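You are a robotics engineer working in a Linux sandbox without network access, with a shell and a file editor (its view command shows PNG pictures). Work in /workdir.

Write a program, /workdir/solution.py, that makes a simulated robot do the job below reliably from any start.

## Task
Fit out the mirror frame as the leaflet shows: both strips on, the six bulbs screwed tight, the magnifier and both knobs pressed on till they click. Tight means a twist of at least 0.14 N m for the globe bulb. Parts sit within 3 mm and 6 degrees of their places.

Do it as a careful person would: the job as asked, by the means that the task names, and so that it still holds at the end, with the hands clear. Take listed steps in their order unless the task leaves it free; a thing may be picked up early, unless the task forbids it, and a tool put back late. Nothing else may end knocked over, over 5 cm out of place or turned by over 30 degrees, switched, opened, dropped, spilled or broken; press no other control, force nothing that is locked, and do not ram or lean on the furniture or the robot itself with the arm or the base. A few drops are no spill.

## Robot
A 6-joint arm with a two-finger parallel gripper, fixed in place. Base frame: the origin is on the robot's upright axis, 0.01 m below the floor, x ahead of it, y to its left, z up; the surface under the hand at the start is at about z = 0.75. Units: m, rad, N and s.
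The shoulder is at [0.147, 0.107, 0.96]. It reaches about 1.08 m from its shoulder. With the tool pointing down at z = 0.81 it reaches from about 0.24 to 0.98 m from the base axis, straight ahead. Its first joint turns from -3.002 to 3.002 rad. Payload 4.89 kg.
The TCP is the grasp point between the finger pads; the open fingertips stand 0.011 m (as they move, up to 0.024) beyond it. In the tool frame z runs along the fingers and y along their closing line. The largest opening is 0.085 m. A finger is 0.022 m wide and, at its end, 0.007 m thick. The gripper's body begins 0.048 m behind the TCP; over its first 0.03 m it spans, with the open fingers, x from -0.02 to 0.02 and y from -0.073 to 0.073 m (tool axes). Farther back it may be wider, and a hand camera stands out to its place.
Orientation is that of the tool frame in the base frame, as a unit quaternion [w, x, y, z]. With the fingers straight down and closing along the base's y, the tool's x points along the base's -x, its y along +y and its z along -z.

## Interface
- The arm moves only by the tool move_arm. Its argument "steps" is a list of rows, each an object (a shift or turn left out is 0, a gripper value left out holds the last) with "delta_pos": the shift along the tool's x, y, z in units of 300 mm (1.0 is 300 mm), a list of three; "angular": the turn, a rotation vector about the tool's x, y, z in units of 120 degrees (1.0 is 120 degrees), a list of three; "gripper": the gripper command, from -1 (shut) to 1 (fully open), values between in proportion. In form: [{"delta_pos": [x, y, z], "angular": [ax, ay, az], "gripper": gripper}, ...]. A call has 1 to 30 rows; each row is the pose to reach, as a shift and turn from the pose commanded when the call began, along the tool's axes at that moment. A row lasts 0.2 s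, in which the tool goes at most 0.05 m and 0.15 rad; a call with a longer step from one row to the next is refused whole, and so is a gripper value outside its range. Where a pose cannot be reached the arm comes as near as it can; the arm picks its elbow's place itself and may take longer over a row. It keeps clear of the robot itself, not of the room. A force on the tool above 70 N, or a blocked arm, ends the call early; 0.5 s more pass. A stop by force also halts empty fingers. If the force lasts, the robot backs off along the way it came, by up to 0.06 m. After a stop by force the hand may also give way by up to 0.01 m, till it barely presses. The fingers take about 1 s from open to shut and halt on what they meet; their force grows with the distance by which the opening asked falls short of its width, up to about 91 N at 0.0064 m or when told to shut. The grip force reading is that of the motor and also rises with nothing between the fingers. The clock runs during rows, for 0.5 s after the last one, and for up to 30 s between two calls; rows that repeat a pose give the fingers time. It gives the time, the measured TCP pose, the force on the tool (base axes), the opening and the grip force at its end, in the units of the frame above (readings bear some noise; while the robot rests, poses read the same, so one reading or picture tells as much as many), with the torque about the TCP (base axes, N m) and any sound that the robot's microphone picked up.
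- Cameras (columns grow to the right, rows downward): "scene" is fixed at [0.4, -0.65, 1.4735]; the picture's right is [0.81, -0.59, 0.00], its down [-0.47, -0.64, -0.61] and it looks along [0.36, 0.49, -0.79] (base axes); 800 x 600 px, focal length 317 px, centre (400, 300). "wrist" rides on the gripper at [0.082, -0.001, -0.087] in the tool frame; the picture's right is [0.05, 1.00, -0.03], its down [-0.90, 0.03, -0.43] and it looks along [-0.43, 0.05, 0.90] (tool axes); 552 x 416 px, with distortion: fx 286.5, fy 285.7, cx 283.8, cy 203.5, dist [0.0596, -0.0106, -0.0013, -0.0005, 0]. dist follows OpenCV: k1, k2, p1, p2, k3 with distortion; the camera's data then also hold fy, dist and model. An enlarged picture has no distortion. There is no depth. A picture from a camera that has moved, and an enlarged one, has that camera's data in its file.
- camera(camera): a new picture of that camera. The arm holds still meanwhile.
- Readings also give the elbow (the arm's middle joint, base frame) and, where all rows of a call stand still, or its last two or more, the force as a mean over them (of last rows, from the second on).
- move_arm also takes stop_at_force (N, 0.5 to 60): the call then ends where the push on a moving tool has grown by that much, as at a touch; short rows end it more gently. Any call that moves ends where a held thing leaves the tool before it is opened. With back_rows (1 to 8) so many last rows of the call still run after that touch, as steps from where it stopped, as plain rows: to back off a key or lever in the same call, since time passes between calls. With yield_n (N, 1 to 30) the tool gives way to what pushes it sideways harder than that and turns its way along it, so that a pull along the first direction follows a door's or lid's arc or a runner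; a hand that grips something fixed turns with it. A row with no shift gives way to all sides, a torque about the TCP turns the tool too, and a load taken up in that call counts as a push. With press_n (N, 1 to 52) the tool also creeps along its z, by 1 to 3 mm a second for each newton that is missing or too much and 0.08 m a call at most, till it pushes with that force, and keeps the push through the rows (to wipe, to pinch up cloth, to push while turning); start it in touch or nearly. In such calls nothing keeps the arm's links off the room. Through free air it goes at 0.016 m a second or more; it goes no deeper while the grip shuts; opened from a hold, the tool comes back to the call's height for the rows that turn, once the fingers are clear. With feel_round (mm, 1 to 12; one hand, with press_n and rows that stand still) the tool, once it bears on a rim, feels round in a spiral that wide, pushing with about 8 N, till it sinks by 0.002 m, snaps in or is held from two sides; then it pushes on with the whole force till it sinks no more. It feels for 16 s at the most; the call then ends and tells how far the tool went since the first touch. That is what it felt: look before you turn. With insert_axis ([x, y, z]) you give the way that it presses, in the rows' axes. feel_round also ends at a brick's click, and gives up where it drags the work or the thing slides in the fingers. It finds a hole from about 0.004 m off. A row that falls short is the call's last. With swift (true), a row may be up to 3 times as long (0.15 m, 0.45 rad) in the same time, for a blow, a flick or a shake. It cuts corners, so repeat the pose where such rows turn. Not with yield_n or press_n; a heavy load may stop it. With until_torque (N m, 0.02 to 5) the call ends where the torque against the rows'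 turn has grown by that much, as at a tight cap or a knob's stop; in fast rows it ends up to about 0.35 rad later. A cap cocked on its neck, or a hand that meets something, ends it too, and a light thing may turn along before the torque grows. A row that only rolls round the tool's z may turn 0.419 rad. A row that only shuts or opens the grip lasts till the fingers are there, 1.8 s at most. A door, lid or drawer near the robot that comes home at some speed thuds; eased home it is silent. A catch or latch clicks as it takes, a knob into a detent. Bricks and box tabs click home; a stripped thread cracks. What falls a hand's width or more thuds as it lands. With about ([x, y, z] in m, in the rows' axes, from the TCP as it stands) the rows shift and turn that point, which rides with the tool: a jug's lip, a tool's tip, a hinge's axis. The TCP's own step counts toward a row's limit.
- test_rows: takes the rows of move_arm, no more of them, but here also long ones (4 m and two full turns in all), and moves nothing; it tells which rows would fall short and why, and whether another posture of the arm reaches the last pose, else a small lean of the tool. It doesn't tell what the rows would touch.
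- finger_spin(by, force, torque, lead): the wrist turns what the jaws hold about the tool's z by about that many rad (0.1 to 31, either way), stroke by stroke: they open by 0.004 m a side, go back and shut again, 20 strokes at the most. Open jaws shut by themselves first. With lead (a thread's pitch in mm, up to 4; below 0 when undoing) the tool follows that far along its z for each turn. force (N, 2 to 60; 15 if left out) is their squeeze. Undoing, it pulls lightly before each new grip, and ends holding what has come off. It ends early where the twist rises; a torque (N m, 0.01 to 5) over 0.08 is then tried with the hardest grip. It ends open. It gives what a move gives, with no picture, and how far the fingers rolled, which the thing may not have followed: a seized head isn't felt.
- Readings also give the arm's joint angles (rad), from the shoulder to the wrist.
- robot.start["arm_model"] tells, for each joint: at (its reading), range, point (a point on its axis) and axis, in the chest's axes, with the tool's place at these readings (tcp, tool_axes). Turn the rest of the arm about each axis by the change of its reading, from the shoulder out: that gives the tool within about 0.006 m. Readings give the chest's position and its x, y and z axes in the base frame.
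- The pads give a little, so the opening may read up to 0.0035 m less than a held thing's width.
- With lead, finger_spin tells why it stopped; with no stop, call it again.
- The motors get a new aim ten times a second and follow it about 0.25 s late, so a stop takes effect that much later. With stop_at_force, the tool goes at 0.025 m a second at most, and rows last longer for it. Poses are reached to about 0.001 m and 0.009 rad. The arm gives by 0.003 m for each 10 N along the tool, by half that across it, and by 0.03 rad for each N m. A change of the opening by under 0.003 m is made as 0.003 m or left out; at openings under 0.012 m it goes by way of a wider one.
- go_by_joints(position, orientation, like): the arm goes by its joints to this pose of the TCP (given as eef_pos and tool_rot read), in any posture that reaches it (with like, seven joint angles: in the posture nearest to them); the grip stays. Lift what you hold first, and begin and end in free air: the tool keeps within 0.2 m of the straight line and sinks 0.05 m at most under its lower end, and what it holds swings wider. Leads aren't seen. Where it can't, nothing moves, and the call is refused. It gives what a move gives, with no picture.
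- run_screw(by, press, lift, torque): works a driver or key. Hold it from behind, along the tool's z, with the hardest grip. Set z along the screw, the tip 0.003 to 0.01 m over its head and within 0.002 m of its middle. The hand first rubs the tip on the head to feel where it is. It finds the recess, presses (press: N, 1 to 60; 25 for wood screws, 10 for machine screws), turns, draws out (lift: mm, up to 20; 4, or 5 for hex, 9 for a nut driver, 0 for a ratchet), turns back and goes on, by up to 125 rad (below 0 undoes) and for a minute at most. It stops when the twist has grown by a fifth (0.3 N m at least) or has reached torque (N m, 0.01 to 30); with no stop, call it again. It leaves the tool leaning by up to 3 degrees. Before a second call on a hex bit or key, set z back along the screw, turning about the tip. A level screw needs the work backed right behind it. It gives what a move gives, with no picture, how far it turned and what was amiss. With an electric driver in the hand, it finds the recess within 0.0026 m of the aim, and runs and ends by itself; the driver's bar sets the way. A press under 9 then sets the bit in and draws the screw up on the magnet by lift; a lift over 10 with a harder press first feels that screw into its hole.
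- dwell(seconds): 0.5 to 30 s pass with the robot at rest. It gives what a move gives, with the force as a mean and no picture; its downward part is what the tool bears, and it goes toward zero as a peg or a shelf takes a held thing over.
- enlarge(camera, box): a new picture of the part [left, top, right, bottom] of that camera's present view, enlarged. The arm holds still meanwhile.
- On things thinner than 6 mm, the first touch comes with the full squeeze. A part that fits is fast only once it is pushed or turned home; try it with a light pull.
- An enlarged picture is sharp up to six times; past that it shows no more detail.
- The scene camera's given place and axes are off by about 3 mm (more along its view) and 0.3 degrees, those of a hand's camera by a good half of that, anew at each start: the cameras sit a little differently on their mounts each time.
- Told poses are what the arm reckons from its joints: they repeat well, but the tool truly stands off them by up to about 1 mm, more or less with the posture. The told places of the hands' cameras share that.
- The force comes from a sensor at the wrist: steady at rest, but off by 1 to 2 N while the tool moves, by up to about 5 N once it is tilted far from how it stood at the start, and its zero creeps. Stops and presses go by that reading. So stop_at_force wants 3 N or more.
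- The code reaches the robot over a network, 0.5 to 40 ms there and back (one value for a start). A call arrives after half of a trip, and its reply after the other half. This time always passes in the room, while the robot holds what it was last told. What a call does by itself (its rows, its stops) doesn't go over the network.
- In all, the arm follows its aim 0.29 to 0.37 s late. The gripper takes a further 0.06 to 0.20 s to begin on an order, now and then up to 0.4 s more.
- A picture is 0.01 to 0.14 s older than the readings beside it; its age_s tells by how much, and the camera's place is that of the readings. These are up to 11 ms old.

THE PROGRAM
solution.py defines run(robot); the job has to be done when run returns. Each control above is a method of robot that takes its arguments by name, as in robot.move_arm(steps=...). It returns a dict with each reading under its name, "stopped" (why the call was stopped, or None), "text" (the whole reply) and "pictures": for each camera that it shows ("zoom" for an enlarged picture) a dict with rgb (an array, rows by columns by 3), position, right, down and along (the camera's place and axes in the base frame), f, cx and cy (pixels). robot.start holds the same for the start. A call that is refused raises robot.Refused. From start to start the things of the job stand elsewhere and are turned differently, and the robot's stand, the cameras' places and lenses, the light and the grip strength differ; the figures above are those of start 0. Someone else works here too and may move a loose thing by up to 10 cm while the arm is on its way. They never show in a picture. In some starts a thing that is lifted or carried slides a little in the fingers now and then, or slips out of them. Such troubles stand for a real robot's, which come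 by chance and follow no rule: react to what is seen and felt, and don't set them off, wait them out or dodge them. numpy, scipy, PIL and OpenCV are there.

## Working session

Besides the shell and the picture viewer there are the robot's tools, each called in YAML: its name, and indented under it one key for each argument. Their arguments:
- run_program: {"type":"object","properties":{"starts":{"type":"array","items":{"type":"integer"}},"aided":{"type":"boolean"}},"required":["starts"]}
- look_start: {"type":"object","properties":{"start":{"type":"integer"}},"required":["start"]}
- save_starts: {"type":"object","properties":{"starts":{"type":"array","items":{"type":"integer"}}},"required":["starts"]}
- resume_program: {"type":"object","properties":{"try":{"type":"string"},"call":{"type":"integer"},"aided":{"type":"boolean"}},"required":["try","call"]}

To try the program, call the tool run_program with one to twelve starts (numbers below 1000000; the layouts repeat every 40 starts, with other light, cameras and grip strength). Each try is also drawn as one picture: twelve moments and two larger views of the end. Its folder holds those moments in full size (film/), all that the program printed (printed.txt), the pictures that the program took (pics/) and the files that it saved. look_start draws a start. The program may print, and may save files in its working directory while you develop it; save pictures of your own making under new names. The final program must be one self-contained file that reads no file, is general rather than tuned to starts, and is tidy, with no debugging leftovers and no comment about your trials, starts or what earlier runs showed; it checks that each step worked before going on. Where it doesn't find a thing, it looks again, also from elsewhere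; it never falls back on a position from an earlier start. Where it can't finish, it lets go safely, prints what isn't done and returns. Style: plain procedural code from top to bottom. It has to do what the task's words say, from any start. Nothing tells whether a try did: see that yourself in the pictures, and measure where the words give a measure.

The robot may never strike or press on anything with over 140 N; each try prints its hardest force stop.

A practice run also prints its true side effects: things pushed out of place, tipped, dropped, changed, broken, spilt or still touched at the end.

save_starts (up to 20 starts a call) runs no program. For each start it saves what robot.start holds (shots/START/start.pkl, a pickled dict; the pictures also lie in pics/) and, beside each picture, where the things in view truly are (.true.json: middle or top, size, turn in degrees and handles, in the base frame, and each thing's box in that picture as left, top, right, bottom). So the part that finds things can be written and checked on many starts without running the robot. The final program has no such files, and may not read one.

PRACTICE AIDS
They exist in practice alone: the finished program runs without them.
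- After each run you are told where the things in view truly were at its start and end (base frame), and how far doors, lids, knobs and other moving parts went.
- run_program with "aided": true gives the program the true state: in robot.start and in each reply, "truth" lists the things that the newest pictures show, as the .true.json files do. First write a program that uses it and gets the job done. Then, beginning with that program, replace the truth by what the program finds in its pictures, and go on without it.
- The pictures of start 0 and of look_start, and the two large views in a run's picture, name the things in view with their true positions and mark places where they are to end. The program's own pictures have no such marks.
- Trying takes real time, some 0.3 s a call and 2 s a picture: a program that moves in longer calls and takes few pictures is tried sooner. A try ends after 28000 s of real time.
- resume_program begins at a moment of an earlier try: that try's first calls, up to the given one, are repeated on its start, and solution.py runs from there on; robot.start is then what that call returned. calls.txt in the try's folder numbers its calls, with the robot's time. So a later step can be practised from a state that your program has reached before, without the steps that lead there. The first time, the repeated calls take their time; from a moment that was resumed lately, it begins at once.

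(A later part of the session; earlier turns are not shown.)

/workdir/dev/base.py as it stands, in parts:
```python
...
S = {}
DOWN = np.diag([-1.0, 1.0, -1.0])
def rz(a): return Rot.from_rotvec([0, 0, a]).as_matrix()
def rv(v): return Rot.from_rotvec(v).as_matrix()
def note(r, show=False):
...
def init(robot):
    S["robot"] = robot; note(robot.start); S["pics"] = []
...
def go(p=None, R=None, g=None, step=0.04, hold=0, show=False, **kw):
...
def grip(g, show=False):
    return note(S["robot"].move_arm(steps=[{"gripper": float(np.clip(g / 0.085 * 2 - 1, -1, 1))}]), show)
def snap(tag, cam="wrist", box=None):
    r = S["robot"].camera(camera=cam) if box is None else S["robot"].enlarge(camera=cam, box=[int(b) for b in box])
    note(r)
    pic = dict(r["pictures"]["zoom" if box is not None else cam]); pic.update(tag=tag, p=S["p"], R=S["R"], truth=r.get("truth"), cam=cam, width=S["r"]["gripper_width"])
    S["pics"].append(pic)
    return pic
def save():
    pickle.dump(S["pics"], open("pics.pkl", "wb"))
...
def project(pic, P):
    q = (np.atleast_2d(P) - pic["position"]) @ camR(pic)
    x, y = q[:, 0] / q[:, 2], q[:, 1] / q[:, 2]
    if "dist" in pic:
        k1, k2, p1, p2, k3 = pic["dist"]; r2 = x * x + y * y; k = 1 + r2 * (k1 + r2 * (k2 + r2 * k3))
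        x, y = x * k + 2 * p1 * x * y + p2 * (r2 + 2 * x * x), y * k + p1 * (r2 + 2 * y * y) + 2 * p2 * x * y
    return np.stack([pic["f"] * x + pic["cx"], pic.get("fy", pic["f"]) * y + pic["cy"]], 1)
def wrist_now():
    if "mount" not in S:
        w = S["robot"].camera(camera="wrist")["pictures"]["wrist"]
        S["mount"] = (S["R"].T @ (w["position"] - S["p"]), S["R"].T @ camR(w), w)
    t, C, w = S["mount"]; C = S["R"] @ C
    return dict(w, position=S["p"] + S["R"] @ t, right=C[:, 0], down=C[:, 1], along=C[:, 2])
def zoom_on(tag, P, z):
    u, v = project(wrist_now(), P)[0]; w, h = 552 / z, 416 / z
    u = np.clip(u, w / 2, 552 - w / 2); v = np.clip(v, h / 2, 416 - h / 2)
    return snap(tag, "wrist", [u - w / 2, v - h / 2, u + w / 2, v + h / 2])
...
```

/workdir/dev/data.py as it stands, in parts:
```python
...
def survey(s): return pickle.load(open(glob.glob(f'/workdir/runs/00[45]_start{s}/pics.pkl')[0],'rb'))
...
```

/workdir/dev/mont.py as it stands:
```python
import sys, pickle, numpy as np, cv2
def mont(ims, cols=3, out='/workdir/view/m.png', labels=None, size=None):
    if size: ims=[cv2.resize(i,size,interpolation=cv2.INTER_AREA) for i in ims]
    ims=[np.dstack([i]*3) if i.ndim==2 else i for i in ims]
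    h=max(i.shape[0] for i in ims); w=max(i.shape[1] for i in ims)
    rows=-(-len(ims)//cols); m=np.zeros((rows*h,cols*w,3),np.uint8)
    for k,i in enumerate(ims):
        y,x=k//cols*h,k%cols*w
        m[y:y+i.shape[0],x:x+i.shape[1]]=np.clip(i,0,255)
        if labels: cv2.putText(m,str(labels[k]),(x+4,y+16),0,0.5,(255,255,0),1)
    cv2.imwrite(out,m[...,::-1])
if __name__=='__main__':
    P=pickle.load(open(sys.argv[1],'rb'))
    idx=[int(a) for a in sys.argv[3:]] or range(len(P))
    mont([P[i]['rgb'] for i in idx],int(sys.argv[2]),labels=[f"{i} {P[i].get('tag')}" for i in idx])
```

View /workdir/view/m.png

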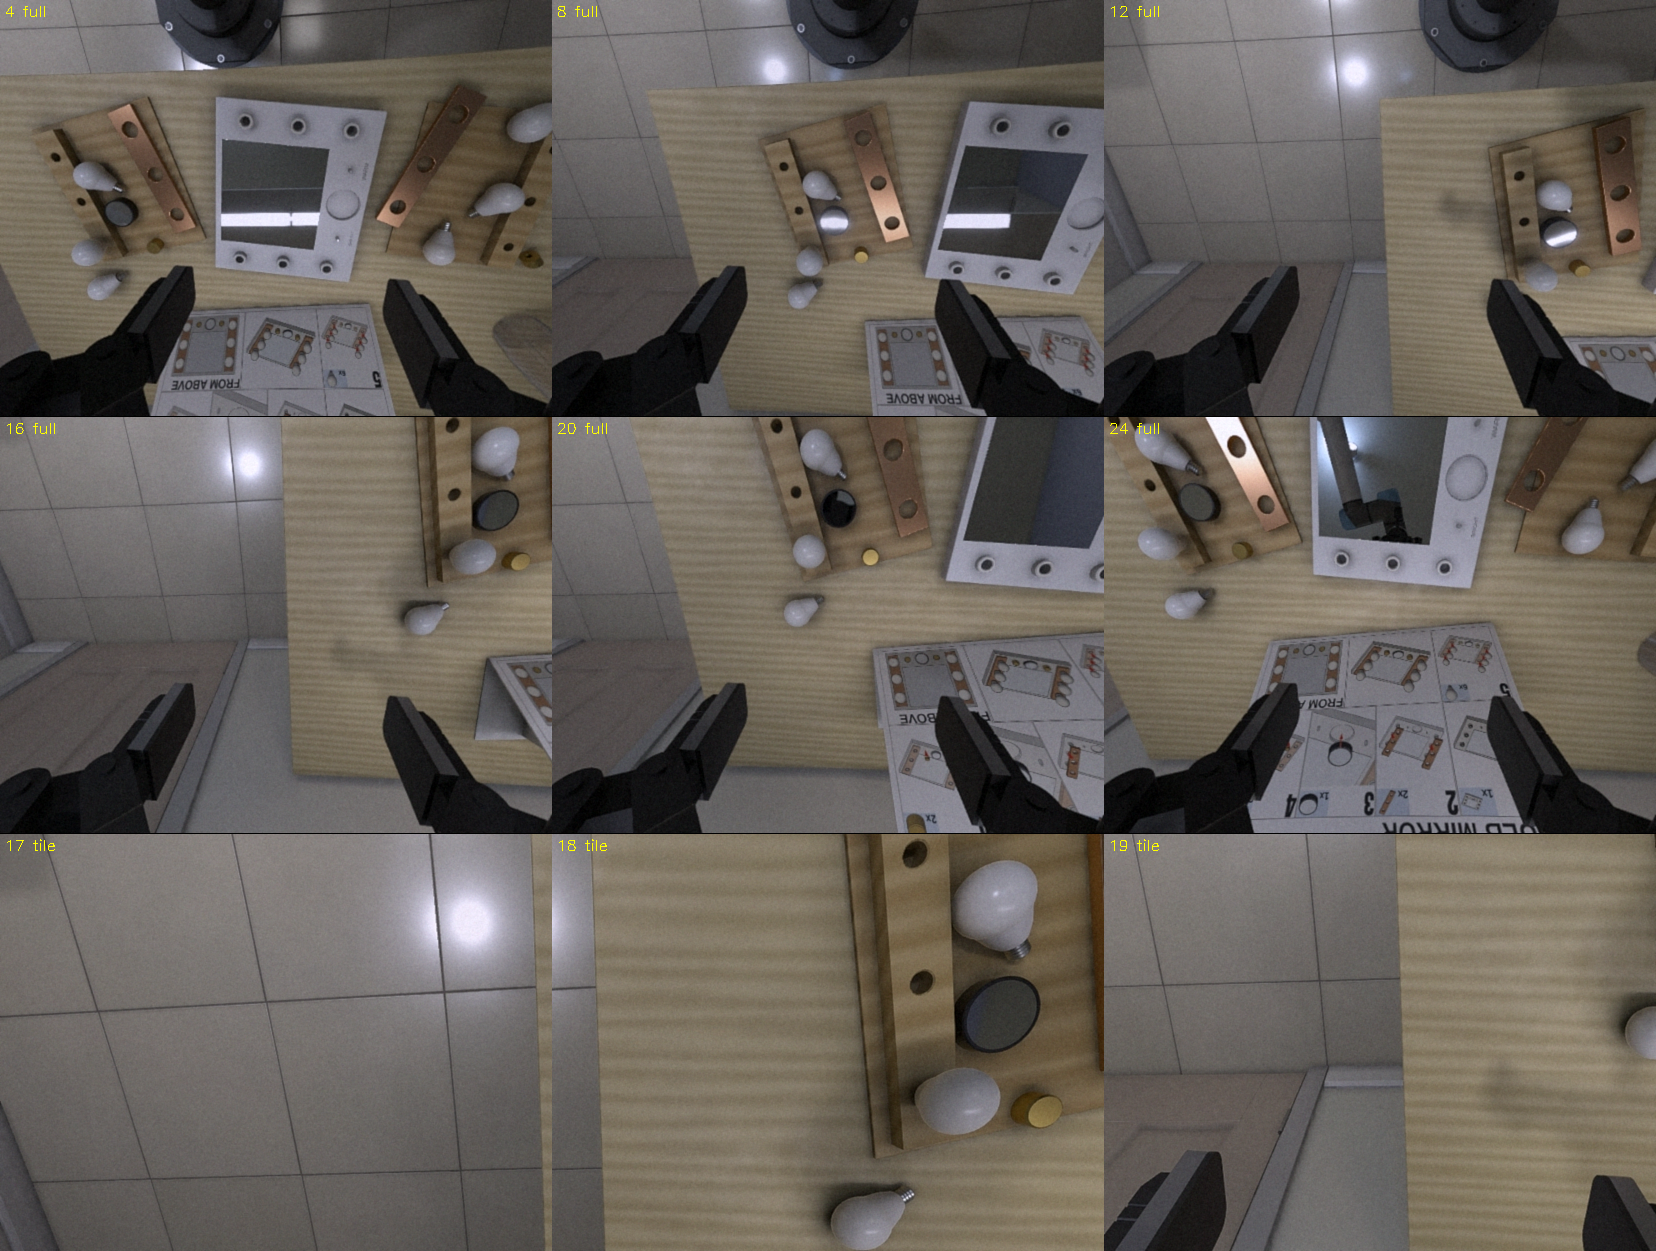

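```bash
cd /workdir && cat >> dev/base.py <<'EOF'
def tip(w): return 0.011 + 0.057 * (np.sqrt(1 - (w / 0.114 - 0.103) ** 2) - 0.767)
def brief(r, tag=""):
    skip=("chest","elbow","joint","tool_rot")
    print(tag, "|".join(l for l in r["text"].split("\n") if not l.startswith(skip)).replace("gripper_",""), "| stopped:", r["stopped"])
EOF
cat > dev/e3.py <<'EOF'
def scene_zoom(tag,P):
    u,v=project(S["robot"].start["pictures"]["scene"],P)[0]
    return snap(tag,"scene",[u-66,v-50,u+67,v+50])
def show(tag, off):
    sc=S["robot"].start["pictures"]["scene"]
    p0,R0=S["p"].copy(),S["R"].copy()
    go(p0+[0,0,0.2])
    P=np.array([0.5,-0.45,1.3]); d=sc["position"]-P; d/=np.linalg.norm(d)
    x=np.cross([0,0,1],d); x/=np.linalg.norm(x)
    z=np.cross(x,d); z=z if z[2]<0 else -z
    R=np.array([-d,np.cross(z,-d),z]).T
    go(P-[0,0,0.1],R); go(P,R,hold=2); scene_zoom(tag+"side",P+off*R[:,2])
    R2=R@rv([0,-1.15,0]); go(P,R2,hold=2); scene_zoom(tag+"under",P+off*R2[:,2])
    go(P-[0,0,0.1],R); go(p0+[0,0,0.2],R0); go(p0+[0,0,0.02],R0); go(p0,R0); grip(0.07); go(p0+[0,0,0.1])
def run(robot):
    init(robot); s=1.027
    F=lambda x,y,z: np.array([0.721,0.148,0.75])+rz(np.radians(-99.5))@np.array([x,y,z])*s
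    for tag,P in (("socket",F(0.12,-0.078,0.03)),("pin",F(0.06,-0.088,0.03)),("recess",F(0,-0.088,0.024))):
        go(P+[0.07,0,0.06],DOWN,hold=2); zoom_on(tag+"top",P,3 if tag=="recess" else 6)
        go(P+[-0.06,0,0.045],DOWN,hold=2); zoom_on(tag+"obl",P,4 if tag=="recess" else 6)
    go(S["p"]+[0,0,0.1])
    for tag,c,zt,w,yaw in (("knob",[0.513,-0.24],0.758,0.027,0),("mag",[0.649,-0.152],0.765,0.053,np.radians(80))):
        R=rz(yaw)@DOWN
        go([*c,0.87],R,g=w+0.016); go([*c,zt+tip(w)],R); brief(grip(w-0.004)); snap(tag+"held"); show(tag,0.022)
    go([0.6,0,0.95],DOWN); go([0.804,0.445,0.92],DOWN,g=0.07); go([0.804,0.445,0.815]); brief(grip(0.043)); snap("bulbheld"); show("bulb",0.02)
    save()
EOF
cat dev/base.py dev/e3.py > solution.py
```

```text
(no output)
```

run_program:
  starts: [0]
  aided: true

```text
start 0: the program ran to its end; ended at 95 s after 63 calls; force stops 0; side effects: none; picture: runs/006_start0/film.png
truly, at the start (base frame, m): mirror frame middle [0.721, 0.148, 0.769], turned -100.0 degrees; socket strip middle [0.671, 0.373, 0.761], turned 77.0 degrees; socket strip middle [0.711, -0.088, 0.761], turned 89.0 degrees; globe bulb middle [0.551, 0.456, 0.771], turned -102.0 degrees; globe bulb middle [0.712, 0.472, 0.774], turned 155.0 degrees; globe bulb middle [0.804, 0.445, 0.794], turned 36.0 degrees; globe bulb middle [0.592, -0.262, 0.769], turned 31.0 degrees; globe bulb middle [0.7, -0.314, 0.768], turned 150.0 degrees; globe bulb middle [0.823, -0.181, 0.772], turned 96.0 degrees; dimmer knob middle [0.513, -0.24, 0.758], turned -128.0 degrees; magnifier middle [0.649, -0.152, 0.764], turned -12.0 degrees; bulb board middle [0.689, -0.147, 0.762], turned -102.0 degrees
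truly, at the end (base frame, m): mirror frame middle [0.721, 0.148, 0.769], turned -100.0 degrees; socket strip middle [0.671, 0.373, 0.761], turned 77.0 degrees; socket strip middle [0.711, -0.088, 0.761], turned 89.0 degrees; globe bulb middle [0.551, 0.456, 0.771], turned -102.0 degrees; globe bulb middle [0.712, 0.472, 0.774], turned 155.0 degrees; globe bulb middle [0.804, 0.447, 0.794], turned 36.0 degrees; dimmer knob middle [0.774, 0.548, 0.763], turned 132.0 degrees; globe bulb middle [0.592, -0.262, 0.769], turned 31.0 degrees; globe bulb middle [0.7, -0.314, 0.768], turned 150.0 degrees; globe bulb middle [0.823, -0.181, 0.772], turned 96.0 degrees; dimmer knob middle [0.513, -0.238, 0.758], turned -127.0 degrees; magnifier middle [0.647, -0.151, 0.764], turned -12.0 degrees; bulb board middle [0.693, 0.442, 0.762], turned -96.0 degrees; ribbed beaker middle [0.977, 0.414, 0.825], turned -29.0 degrees; mirror leaflet middle [1.041, 0.084, 0.882], turned -87.0 degrees
 t: 18.9|eef_pos: [0.5134, -0.2394, 0.7822]|ft_force: [-0.2, 0.0, 0.4]|mean force: [0.03, 0.18, 0.42]|ft_torque: [0.01, -0.03, 0.01]|width: 0.0264|force: 31.5 | stopped: None
 t: 44.5|eef_pos: [0.6475, -0.1518, 0.7858]|ft_force: [0.2, 0.2, 0.7]|mean force: [0.21, 0.05, 0.7]|ft_torque: [-0.03, 0.04, 0.02]|width: 0.0532|force: 33.7 | stopped: None
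 t: 68.8|eef_pos: [0.8042, 0.4463, 0.8152]|ft_force: [-0.2, 0.0, 1.0]|mean force: [0.08, 0.17, 1.01]|ft_torque: [-0.03, -0.05, 0.01]|width: 0.0452|force: 12.5 | stopped: None
```

```bash
cd /workdir && python3 - <<'EOF'
import sys; sys.path.insert(0,'/workdir/dev')
from mont import *
P=pickle.load(open('runs/006_start0/pics.pkl','rb'))
ims=[p['rgb'] if p['cam']=='wrist' else p['rgb'][92:508,124:676] for p in P]
mont(ims,4,labels=[p['tag'] for p in P],size=(414,312))
EOF
```

```text
(no output)
```

View /workdir/view/m.png

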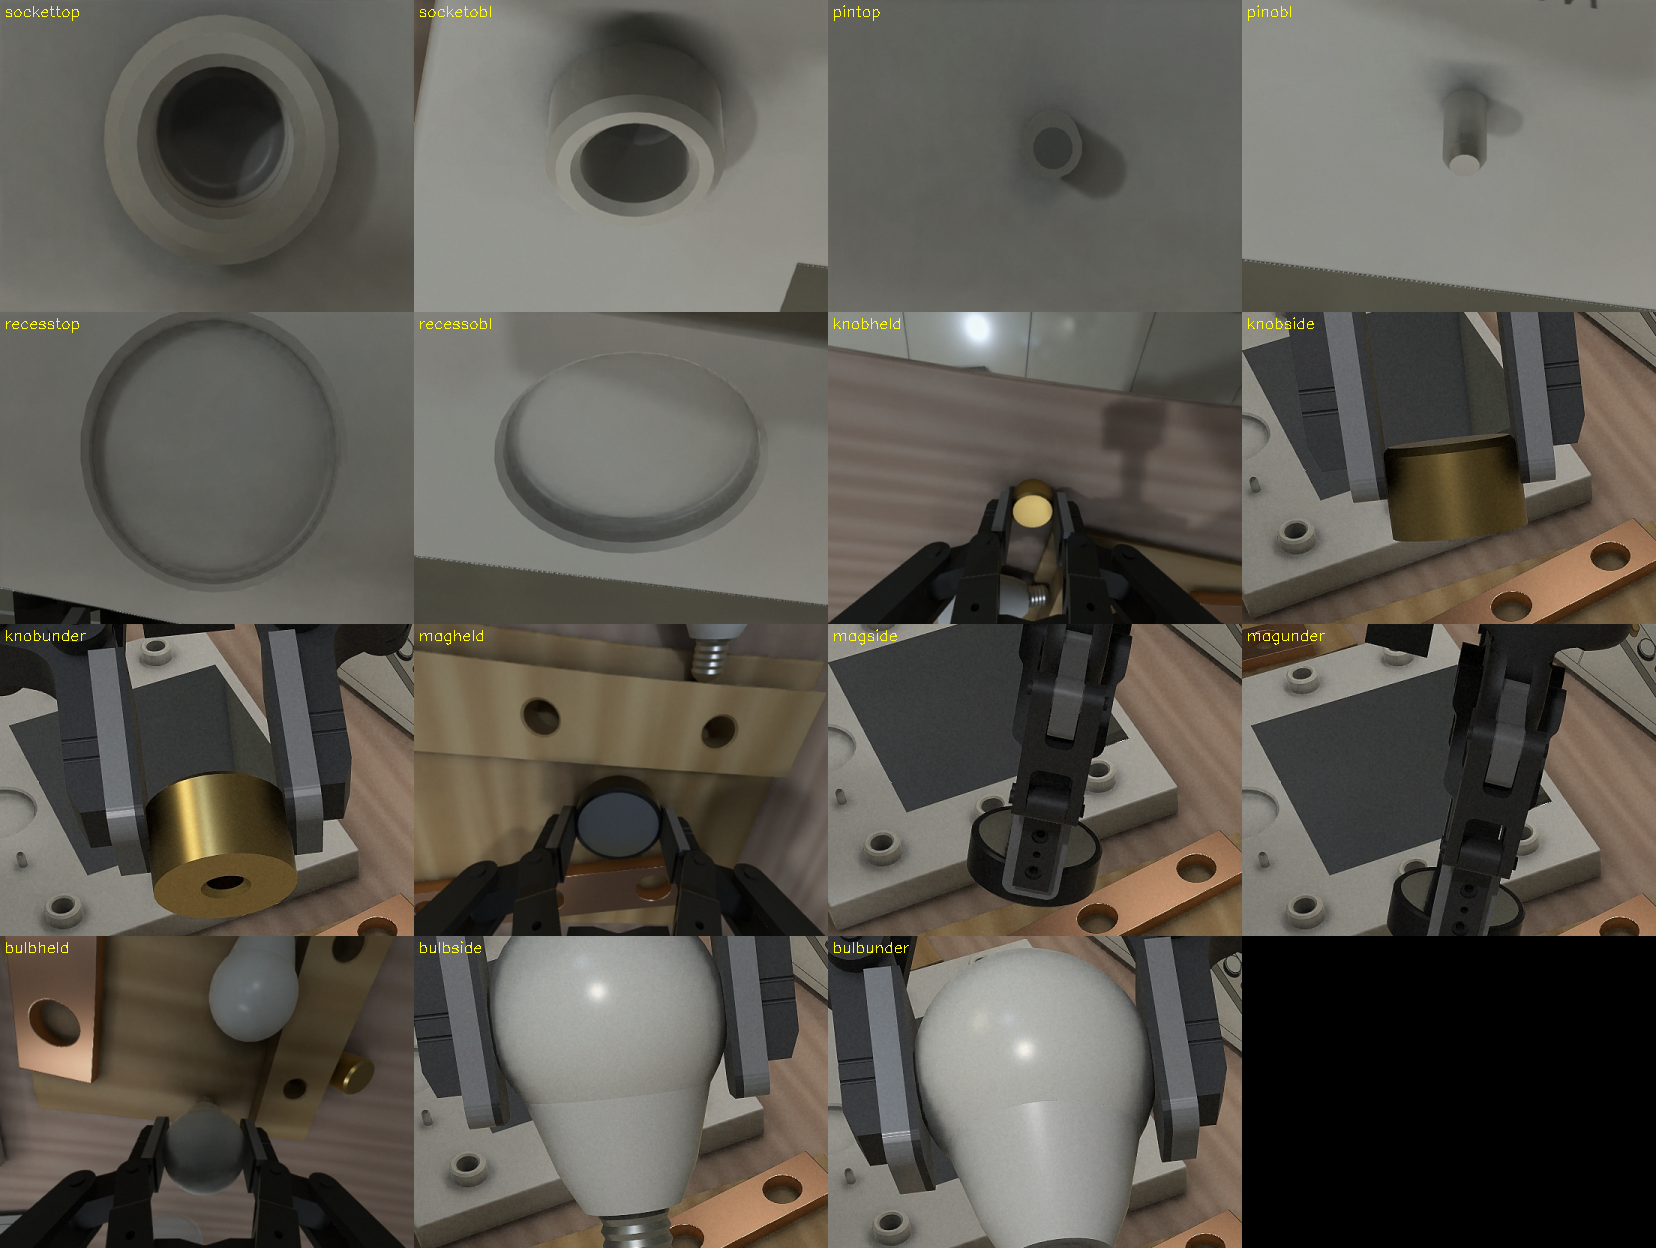

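```bash
cd /workdir && cat > dev/vis.py <<'EOF'
import numpy as np, cv2, pickle
from scipy.spatial.transform import Rotation as Rot
np.set_printoptions(precision=4, suppress=True, linewidth=170)
UP=np.array([0,0,1.0])
def rv(v): return Rot.from_rotvec(v).as_matrix()
def rz(a): return rv([0,0,a])
def unit(v): return v/(np.linalg.norm(v,axis=-1,keepdims=True)+1e-12)
def make_view(pic, half=0.5):
    rgb=pic['rgb']; f,cx,cy=pic['f'],pic['cx']-half,pic['cy']-half
    if 'dist' in pic:
        K=np.array([[f,0,cx],[0,pic['fy'],cy],[0,0,1]]); K2=K.copy(); K2[1,1]=f=f*1.03; K2[0,0]=f
        rgb=cv2.undistort(rgb,K,np.array(pic['dist']),None,K2)
    L=np.log(cv2.GaussianBlur(rgb.astype(np.float32),(0,0),0.8)+12)
    img=np.dstack([L.mean(2),2*(L[...,0]-L[...,2]),3*(L[...,0]-L[...,1])])
    img[...,1:]=cv2.GaussianBlur(img[...,1:],(0,0),0.9)
    return dict(rgb=rgb,img=img,pos=np.array(pic['position']),R=np.array([pic['right'],pic['down'],pic['along']]).T,f=f,c=np.array([cx,cy]),tag=pic.get('tag'))
def project(v,P):
    q=(P-v['pos'])@v['R']; z=np.maximum(q[...,2:],1e-3)
    return v['f']*q[...,:2]/z+v['c'], z[...,0]
def sample(img,uv):
    m=uv.reshape(-1,uv.shape[-2],2).astype(np.float32)
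    return cv2.remap(img,m,None,cv2.INTER_LINEAR,borderMode=cv2.BORDER_REPLICATE).reshape(uv.shape[:-1]+img.shape[2:])
def inside(v,uv):
    h,w=v['img'].shape[:2]
    return (uv[...,0]>3)&(uv[...,1]>3)&(uv[...,0]<w-4)&(uv[...,1]<h-4)
def find_edges(v,P,T,ok,reach):
    uv,z=project(v,P); t=unit(project(v,P+1e-4*T)[0]-uv); n=t[:,::-1]*[1,-1]
    px=z/v['f']; ok=ok&inside(v,uv)
    if not ok.any(): return uv,n*px[:,None],ok*0.0,px
    r=np.maximum(reach/px,1.5); m=int(min(np.ceil(r[ok].max()),60)); k=np.arange(-m-2,m+3)
    prof=sample(v['img'],uv[:,None]+k[None,:,None]*n[:,None])
    g=np.linalg.norm(prof[:,2:]-prof[:,:-2],axis=2); k=k[2:-2]
    a,b,c=g[:,:-2],g[:,1:-1],g[:,2:]
    merit=np.where((b>=a)&(b>c)&(abs(k)<=r[:,None]+0.5),b/(b+0.15)*np.exp(-0.7*(k/r[:,None])**2),0)
    j=merit.argmax(1); i=np.arange(len(j)); a,b,c=a[i,j],b[i,j],c[i,j]
    off=k[j]+0.5*(a-c)/np.minimum(a-2*b+c,-1e-6)*(merit[i,j]>0)
    w=ok*(merit[i,j]>0)*b*b/(b*b+0.08**2)
    return uv+off[:,None]*n,n*px[:,None],w,px
def fit(model,x,views,reaches,slack):
    x0=np.array(x,float); x=x0.copy(); slack=np.array(slack,float)
    for reach in reaches:
        E=[find_edges(v,*model(x,v),reach) for v in views]
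        def res(x): return np.concatenate([((project(v,model(x,v)[0])[0]-e[0])*e[1]).sum(1) for v,e in zip(views,E)])
        w=np.concatenate([e[2] for e in E]); px=np.concatenate([e[3] for e in E])
        r=res(x); J=np.stack([(res(x+d)-r)/1e-5 for d in np.eye(len(x))*1e-5],1)
        noise=np.hypot(0.0002,0.5*px); dx=0*x
        for _ in range(6):
            W=w/(1+((r+J@dx)/np.maximum(noise,reach/3))**2)**2/noise**2/4
            H=J.T@(J*W[:,None])+np.diag(slack**-2)
            dx=-np.linalg.solve(H,J.T@(W*r)+(x-x0)/slack**2)
        x=x+dx
    r=r+J@dx
    seen=np.concatenate([model(x,v)[2]&inside(v,e[0]) for v,e in zip(views,E)])
    q=(w*np.exp(-0.5*(r/(2*noise))**2)).sum()/max(seen.sum(),1)
    fit.rms=np.sqrt((W*r*r).sum()/W.sum()); fit.sd=np.sqrt(np.diag(np.linalg.inv(H)))
    return x,q
def circle(c,r,n=24):
    a=(np.arange(n)+0.5)*2*np.pi/n; d=np.stack([np.cos(a),np.sin(a),0*a],1)
    return np.hstack([np.array(c)+r*d,np.cross(UP,d)])
def rect(x0,x1,y0,y1,z,gap=0.006):
    C=np.array([[x0,y0,z],[x1,y0,z],[x1,y1,z],[x0,y1,z]]); out=[]
    for a,b in zip(C,np.roll(C,-1,0)):
        n=gap if gap>=1 else int(np.linalg.norm(b-a)/gap); P=a+(b-a)*((np.arange(n)+0.5)/n)[:,None]
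        out.append(np.hstack([P,0*P+unit(b-a)]))
    return np.vstack(out)
def draw(v,P,ok=None,im=None,col=(255,0,0)):
    im=v['rgb'].copy() if im is None else im
    uv=project(v,P)[0]; m=inside(v,uv)&(True if ok is None else ok)
    for u in np.round(uv[m]).astype(int): im[u[1]:u[1]+1,u[0]:u[0]+1]=col; cv2.circle(im,tuple(map(int,u)),1,col,-1)
    return im
EOF
cat > dev/g1.py <<'EOF'
import sys; sys.path.insert(0,'/workdir/dev')
from vis import *; from mont import mont; import data
A=pickle.load(open('/workdir/runs/003_start0/pics.pkl','rb')); B=pickle.load(open('/workdir/runs/006_start0/pics.pkl','rb')); C=data.survey(0)
for half in (0,0.5):
    V=[make_view(p,half) for p in A[:6]+B[:6]+C[4:12]+C[20:28]]
    def model(x,v):
        cx,cy,z,yaw,s=x[:5]; sx,sy,sz,sr,mx,my0,my1,mz,hy=x[11:20]
        E=[circle([a*sx,b*sy,sz],sr) for a in(-1,1) for b in(-1,0,1)]+[rect(-mx,mx,my0,my1,mz,24),rect(-0.15,0.15,-hy,hy,0,24)]
        E=np.vstack(E); R=rz(yaw); P=E[:,:3]*s@R.T+[cx,cy,z]; T=E[:,3:]@R.T
        ok=np.ones(len(P),bool); ok[-96:]=(np.cross(T,UP)*(v['pos']-P)).sum(1)[-96:]<0
        q=(P-v['pos'])@v['R']; ok&=q[:,1]/q[:,2]<0.17
        q=(q-x[5:8])@rv(x[8:11])
        return q@v['R'].T+v['pos'],T,ok
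    x=[0.721,0.148,0.775,np.radians(-99.5),1.02,0,0,0,0,0,0,0.12,0.078,0.009,0.0072,0.09,-0.054,0.113,0,0.125]
    sl=[.01,.01,.01,.05,.03]+[.002]*3+[.003]*3+[.003]*9
    x,q=fit(model,x,V[:5]+V[12:],[.005,.004,.003,.002,.002,.001],sl)
    x,q=fit(model,x,V,[.002,.001,.001,.0006,.0006],sl)
    print(half,q,fit.rms,x[:5],np.degrees(x[3]),x[5:11]*1000,x[11:]*1000)
pickle.dump(x,open('/workdir/dev/x0.pkl','wb'))
mont([draw(v,*model(x,v)[::2]) for v in [V[1],V[6],V[7]]],3)
EOF
python3 dev/g1.py
```

```text
0 0.927414940716998 0.00018123788992052093 [ 0.7199  0.1493  0.7713 -1.7378  1.025 ] -99.56746023390009 [ 0.023   0.1812 -0.1992 -0.7533  2.4427  2.2816] [120.1255  78.0655  10.6869   7.057   89.7507 -51.7378 114.5174   0.8411 124.9293]
0.5 0.9326738042707375 0.00017631716700455144 [ 0.7202  0.1498  0.7712 -1.7376  1.025 ] -99.55588024475615 [-0.0243  0.1391  0.0666 -0.378   2.688   2.2367] [120.1542  78.0874  10.5913   7.077   89.7768 -51.7728 114.6584   0.7854 124.9882]
```

View /workdir/view/m.png

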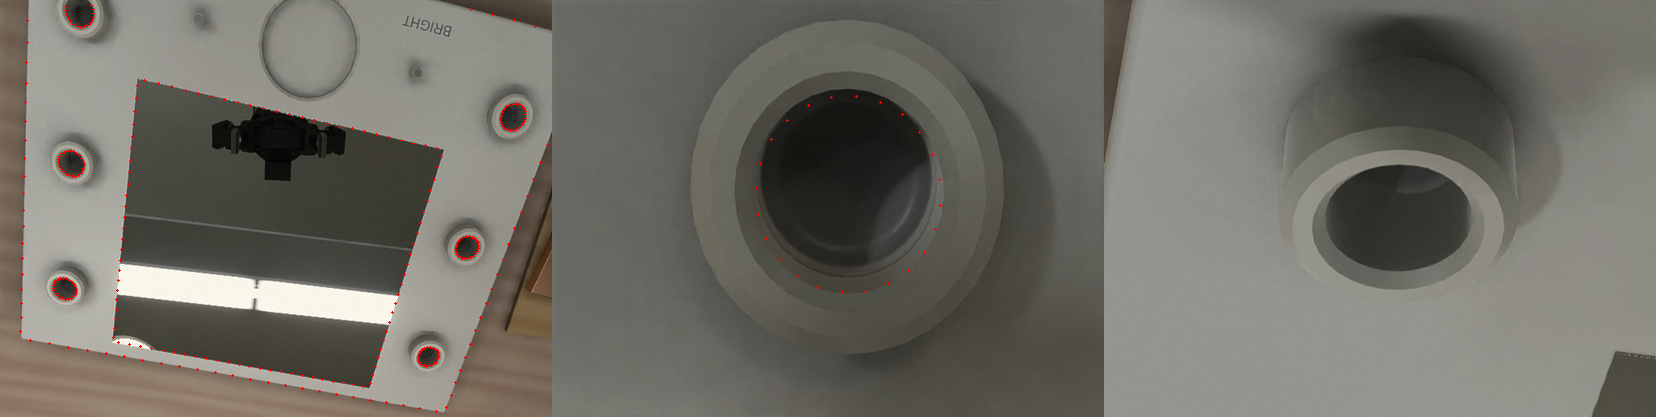

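```bash
cd /workdir && cat > dev/g2.py <<'EOF'
import sys; sys.path.insert(0,'/workdir/dev')
from vis import *; from mont import mont; import data
A=pickle.load(open('/workdir/runs/003_start0/pics.pkl','rb')); B=pickle.load(open('/workdir/runs/006_start0/pics.pkl','rb')); C=data.survey(0)
x0=pickle.load(open('/workdir/dev/x0.pkl','rb')); s=x0[4]
def mv(p):
    v=make_view(p); v['pos']=v['pos']+v['R']@x0[5:8]; v['R']=v['R']@rv(x0[8:11]); return v
def place(E,x,v):
    R=rz(x[3]); P=E[:,:3]*s@R.T+x[:3]; q=(P-v['pos'])@v['R']
    return P,E[:,3:]@R.T,(q[:,1]/q[:,2]<0.17)|(abs(q[:,0]/q[:,2])<0.3)&(q[:,1]/q[:,2]<0.6)
# recess and pins
def m(x,v):
    return place(np.vstack([circle([a*.12,b*.078,.0106],.0071) for a in(-1,1) for b in(-1,0,1)]+[rect(-.0898,.0898,-.0518,.1147,.0008,24),rect(-.15,.15,-.125,.125,0,24),circle([0,x[4],0],x[5],48),circle([0,x[4],x[7]],x[6],48)]+[circle([a*x[8],x[9],x[10]],x[11],12) for a in(-1,1)]),x,v)
V=[mv(p) for p in (A[1],A[4],A[5],A[0])]
x,q=fit(m,[*x0[:4],-.088,.028,.0264,-.0015,.06,-.088,.0145,.002],V,[.001,.001,.0007,.0005,.0005],[.003]*12); print('frame',q,x*1000)
ims=[draw(V[2],*m(x,V[2])[::2])]
V=[mv(p) for p in B[4:6]]
def m(x,v): return place(np.vstack([circle([0,0,0],x[4],48),circle([0,0,x[6]],x[5],48),circle([0,0,x[7]],x[5],48)]),x,v)
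c=x0[:3]+rz(x0[3])@[0,-.088*s,0]
x,q=fit(m,[*c,0,.028,.0264,-.0015,-.007],V,[.0015,.001,.0007,.0005,.0005],[.003]*8); print('recess',q,x*1000,c)
ims.append(draw(V[1],*m(x,V[1])[::2]))
V=[mv(p) for p in B[2:4]]
def m(x,v): return place(np.vstack([circle([0,0,0],x[4],24)]),x,v)
c=x0[:3]+rz(x0[3])@[.06*s,-.088*s,.0145*s]
x,q=fit(m,[*c,0,.002],V,[.002,.001,.0007,.0005,.0005],[.003]*5); print('pin',q,x*1000,c)
ims.append(draw(V[1],*m(x,V[1])[::2]))
# strip
V=[mv(p) for p in C+[A[6],A[0]]]
def m(x,v): return place(np.vstack([circle([0,b*x[4],0],x[5]) for b in(-1,0,1)]+[rect(-x[6],x[6],-x[7],x[7],0,16)]),x,v)
x,q=fit(m,[.71,-.087,.765,np.radians(89),.078,.0125,.021,.112],V,[.003,.002,.001,.001],[.003,.003,.003,.05]+[.003]*4); print('strip',q,x*1000)
im=draw(V[-2],*m(x,V[-2])[::2])
def m(x,v): return place(np.vstack([circle([x[4],b*x[5],x[6]],x[7]) for b in(-1,0,1)]+[rect(x[4]-x[8],x[4]+x[8],-x[9],x[9],x[6],16),rect(-.105,.105,-.13,.13,0,16)]),x,v)
x,q=fit(m,[.688,-.146,.754,np.radians(-102),.072,.08,.019,.008,.017,.115],V,[.006,.004,.003,.002,.001,.001],[.003,.003,.003,.05]+[.01]*6); print('board',q,x*1000)
ims.append(draw(V[-2],*m(x,V[-2])[::2],im))
# bulb
def bulb(x,v):
    c=x[:3]; a=np.array([np.cos(x[3])*np.cos(x[4]),np.sin(x[3])*np.cos(x[4]),np.sin(x[4])]); r=x[5]*s
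    d=v['pos']-c; D=np.linalg.norm(d); d=d/D; u=unit(np.cross(a,d)); w=np.cross(d,u)
    t=np.linspace(0.95,2*np.pi-0.95,30)[:,None]; n=np.cos(t)*w+np.sin(t)*u
    P=[c+d*r*r/D+n*r*np.sqrt(1-(r/D)**2)]; T=[np.cross(d,n)]
    for k in(-1,1):
        h=np.linspace(.016,.034,8)[:,None]; P.append(c+s*(a*h+k*u*(x[6]+x[7]*(h-.025)))); T.append(0*h+a+k*u*x[7])
        h=np.linspace(.041,.048,4)[:,None]; P.append(c+s*(a*h+k*u*x[8])); T.append(0*h+a)
    t=np.linspace(-1.3,1.3,9)[:,None]; e=np.cross(u,a); n=np.cos(t)*e+np.sin(t)*u
    P.append(c+s*(a*x[9]+n*(x[6]+x[7]*(x[9]-.025)))); T.append(np.cross(a,n))
    P.append([c+s*a*x[10]]); T.append([u])
    P=np.vstack(P); return P,np.vstack(T),np.ones(len(P),bool)
V=[mv(A[8])]+[mv(p) for p in C[28:32]+C[:4]]
x,q=fit(bulb,[.713,-.32,.772,np.radians(150),-.33,.0223,.0148,-.38,.0068,.037,.0525],V,[.008,.005,.003,.002,.001,.001],[.02]*3+[.3,.1,.003,.003,.2,.003,.003,.003]); print('bulb',q,x*1000)
ims.append(draw(V[0],*bulb(x,V[0])[::2]))
for nm,V,c,rr in(('mag',[A[7]],[.648,-.151,.771],[.0235,.025,.026]),('knob',[A[9]],[.512,-.239,.765],[.0115,.013])):
    V=[mv(p) for p in V]
    def m(x,v): return place(np.vstack([circle([0,0,-.0012*(i==len(rr)-1)],r) for i,r in enumerate(x[4:])]),x,v)
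    x,q=fit(m,[*c,0,*rr],V,[.002,.001,.001],[.003,.003,1e-5,1e-5]+[1e-5]*len(rr))
    x,q=fit(m,x,V,[.0005,.0003],[.003,.003,1e-5,1e-5]+[.001]*len(rr)); print(nm,q,x*1000)
mont(ims,3)
EOF
python3 dev/g2.py
```

```text
frame 0.7934267436024028 [  720.223    149.8347   771.3645 -1737.4785   -88.0824    27.7534    26.5185    -1.834     59.9422   -88.1541    12.0004     2.0042]
recess 0.4790835628143375 [630.8545 164.728  772.2361   0.      27.8136  26.453   -1.6571  -7.1647] [0.6313 0.1648 0.7712]
pin 0.37027220158077795 [620.6478 104.368  786.9019  -0.       2.3612] [0.6211 0.1042 0.7861]
strip 0.8811755289981917 [ 710.0415  -86.3151  761.3601 1550.7378   78.0484   12.6883   20.8168  111.9507]
board 0.7751009474292517 [  687.586   -145.0189   750.9074 -1783.3007    71.9784    79.9527    18.9474     7.2587    20.0748   110.7897]
bulb 0.8280527917068767 [ 711.1701 -319.6859  769.5998 2595.8723 -397.9854   22.4991   14.0904 -370.9145    3.0966   35.7473   50.8885]
mag 0.6646957580695211 [ 647.9788 -150.5001  771.        0.       22.9716   25.0887   25.8396]
knob 0.9049777369269204 [ 510.8327 -238.1329  764.9998    0.       11.384    12.7925]
```

View /workdir/view/m.png

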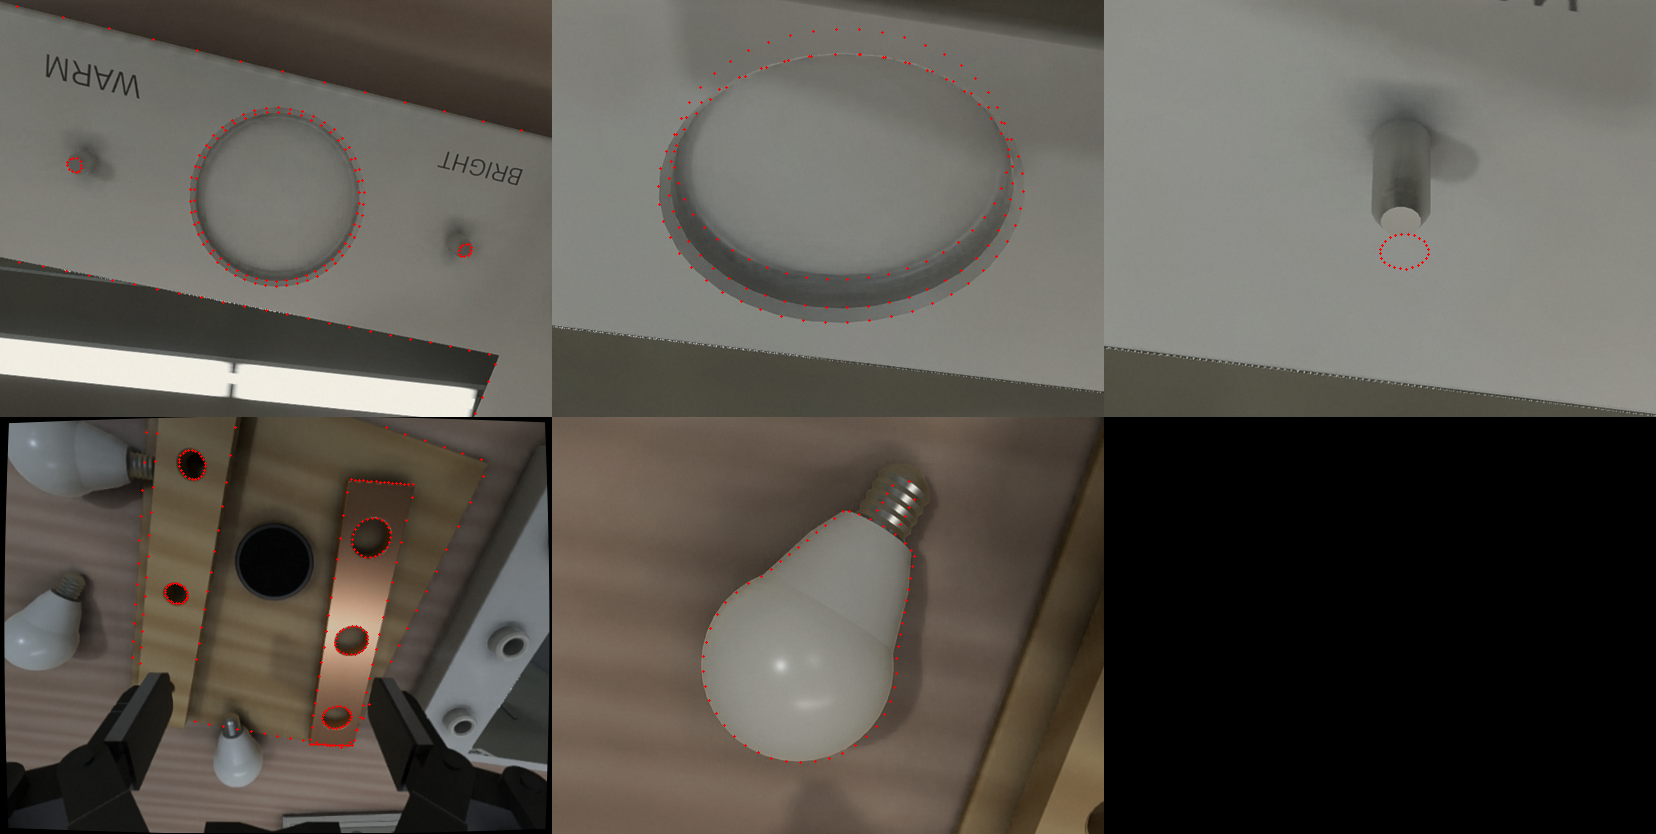

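```bash
cd /workdir
cat > dev/e4.py <<'EOF'
def fmodel(x,v):
    E=np.vstack([circle([a*.12,b*.078,.0106],.0071) for a in(-1,1) for b in(-1,0,1)]+[rect(-.0898,.0898,-.0518,.1147,.0008,24),rect(-.15,.15,-.125,.125,0,24)])
    R=rz(x[3]); P=E[:,:3]*x[4]@R.T+x[:3]; T=E[:,3:]@R.T
    ok=np.ones(len(P),bool); ok[-96:]=(np.cross(T,UP)*(v['pos']-P)).sum(1)[-96:]<0
    q=(P-v['pos'])@v['R']; ok&=q[:,1]/q[:,2]<0.12
    q=(q-x[5:8])@rv(x[8:11])
    return q@v['R'].T+v['pos'],T,ok
def calib(c,yaw):
    V=[]
    for a,t,d in((0,0,.34),(0,-.5,.34),(1.5,0,.3),(1.5,.4,.3),(2.8,0,.3),(0.7,0,.22),(-1.5,0,.3),(-1.5,.4,.3)):
        R=rz(a)@rv([0,t,0])@DOWN; wrist_now(); m,C,_=S["mount"]
        ray=R@C@unit(np.array([0,-.28,1]))
        go(c-ray*d-R@m,R,hold=3)
        V.append(make_view(snap("cal","wrist",[80,0,472,295])))
    sl=[.01,.01,.01,.05,.03]+[.002,.002,.004]+[.003]*3
    x,q=fit(fmodel,[*c,yaw,1.025]+[0]*6,V,[.005,.004,.003,.002,.002,.001,.001],sl)
    print("cal",q,fit.rms,x*1000,fit.sd*1000)
    return x
def press(n,rows=5,**kw):
    return note(S["robot"].move_arm(steps=[{}]*rows,press_n=n,**kw))
def run(robot):
    init(robot)
    x=calib(np.array([0.721,0.148,0.775]),np.radians(-99.5)); s=x[4]
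    F=lambda *a: x[:3]+rz(x[3])@np.array(a)*s
    # strip
    R=rz(np.radians(-1.1))@DOWN
    go([.711,-.088,.9],R,g=.06); go([.711,-.088,.758+tip(.043)],R); brief(grip(.038),"strip"); go([.711,-.088,.86]); snap("strip held")
    R=rz(x[3]+np.pi/2)@DOWN; P=F(.12,0,0)+[0,0,.002+tip(.043)]
    go(P+[0,0,.05],R); go(P+[0,0,.02],R,hold=2); go(P+[0,0,.018],R,hold=2); snap("strip over")
    brief(go(P-[0,0,.003],R,step=.002,stop_at_force=5),"down"); print(P); brief(press(15),"press"); grip(.06); go(P+[0,0,.1]); snap("strip on")
    for tag,c,zt,w,yaw,Q in (("mag",[0.649,-0.152],0.765,0.053,np.radians(-10),F(0,-.088,0)),("knob",[0.513,-0.24],0.756,0.027,0,F(-.06,-.088,0))):
        R=rz(yaw+np.pi/2*(tag=="mag"))@DOWN
        go([*c,0.87],R,g=w+0.016); go([*c,zt+tip(w)],R,hold=2); go([*c,zt+tip(w)],R); brief(grip(w-0.005),tag); go([*c,.88])
        snap(tag,"wrist",[184,200,368,338])
        P=Q+[0,0,tip(w)]
        go(P+[0,0,.06],R); go(P+[0,0,.026],R,hold=2); go(P+[0,0,.024],R,hold=2); print(P)
        brief(go(P+[0,0,.001],R,step=.002,stop_at_force=4),"down")
        brief(press(10),"p10"); brief(press(20),"p20"); snap(tag,"wrist",[184,200,368,338])
        grip(w+.012); go(P+[0,0,.04]); grip(0); 
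        brief(go(P+[0,0,.001],R,step=.002,stop_at_force=4),"down")
        brief(press(30),"p30"); brief(press(50),"p50"); brief(press(5,10),"p5"); go(P+[0,0,.08]); grip(.085); snap(tag+" on")
    go([0.804,0.445,0.92],DOWN,g=0.07); go([0.804,0.445,0.812],hold=2); go([0.804,0.445,0.812]); brief(grip(0.042),"bulb"); go([0.804,0.445,0.93]); snap("bulb","wrist",[184,200,368,338])
    P=F(.12,.078,.012+.0525); go(P+[0,0,.06],DOWN); go(P+[0,0,.01],DOWN,hold=2); go(P+[0,0,.008],DOWN,hold=2); print(P)
    brief(go(P-[0,0,.02],DOWN,step=.002,stop_at_force=4),"down")
    u,v=bproject(robot.start["pictures"]["scene"],P-[0,0,.03])[0]; box=[u-30,v-22,u+30,v+23]
    snap("in","scene",box); grip(.06); robot.dwell(seconds=2); print([t for t in snap("free","scene",box)["truth"] if t["name"]=="globe bulb"])
    save()
EOF
mk() { (sed 's/def project(/def bproject(/; s/= project(wrist/= bproject(wrist/' dev/base.py; cat dev/vis.py $1) > solution.py; }; mk dev/e4.py
cat > dev/mk.sh <<'EOF'
cd /workdir; (sed 's/def project(/def bproject(/; s/= project(wrist/= bproject(wrist/' dev/base.py; cat dev/vis.py $1) > solution.py
EOF
```

```text
(no output)
```

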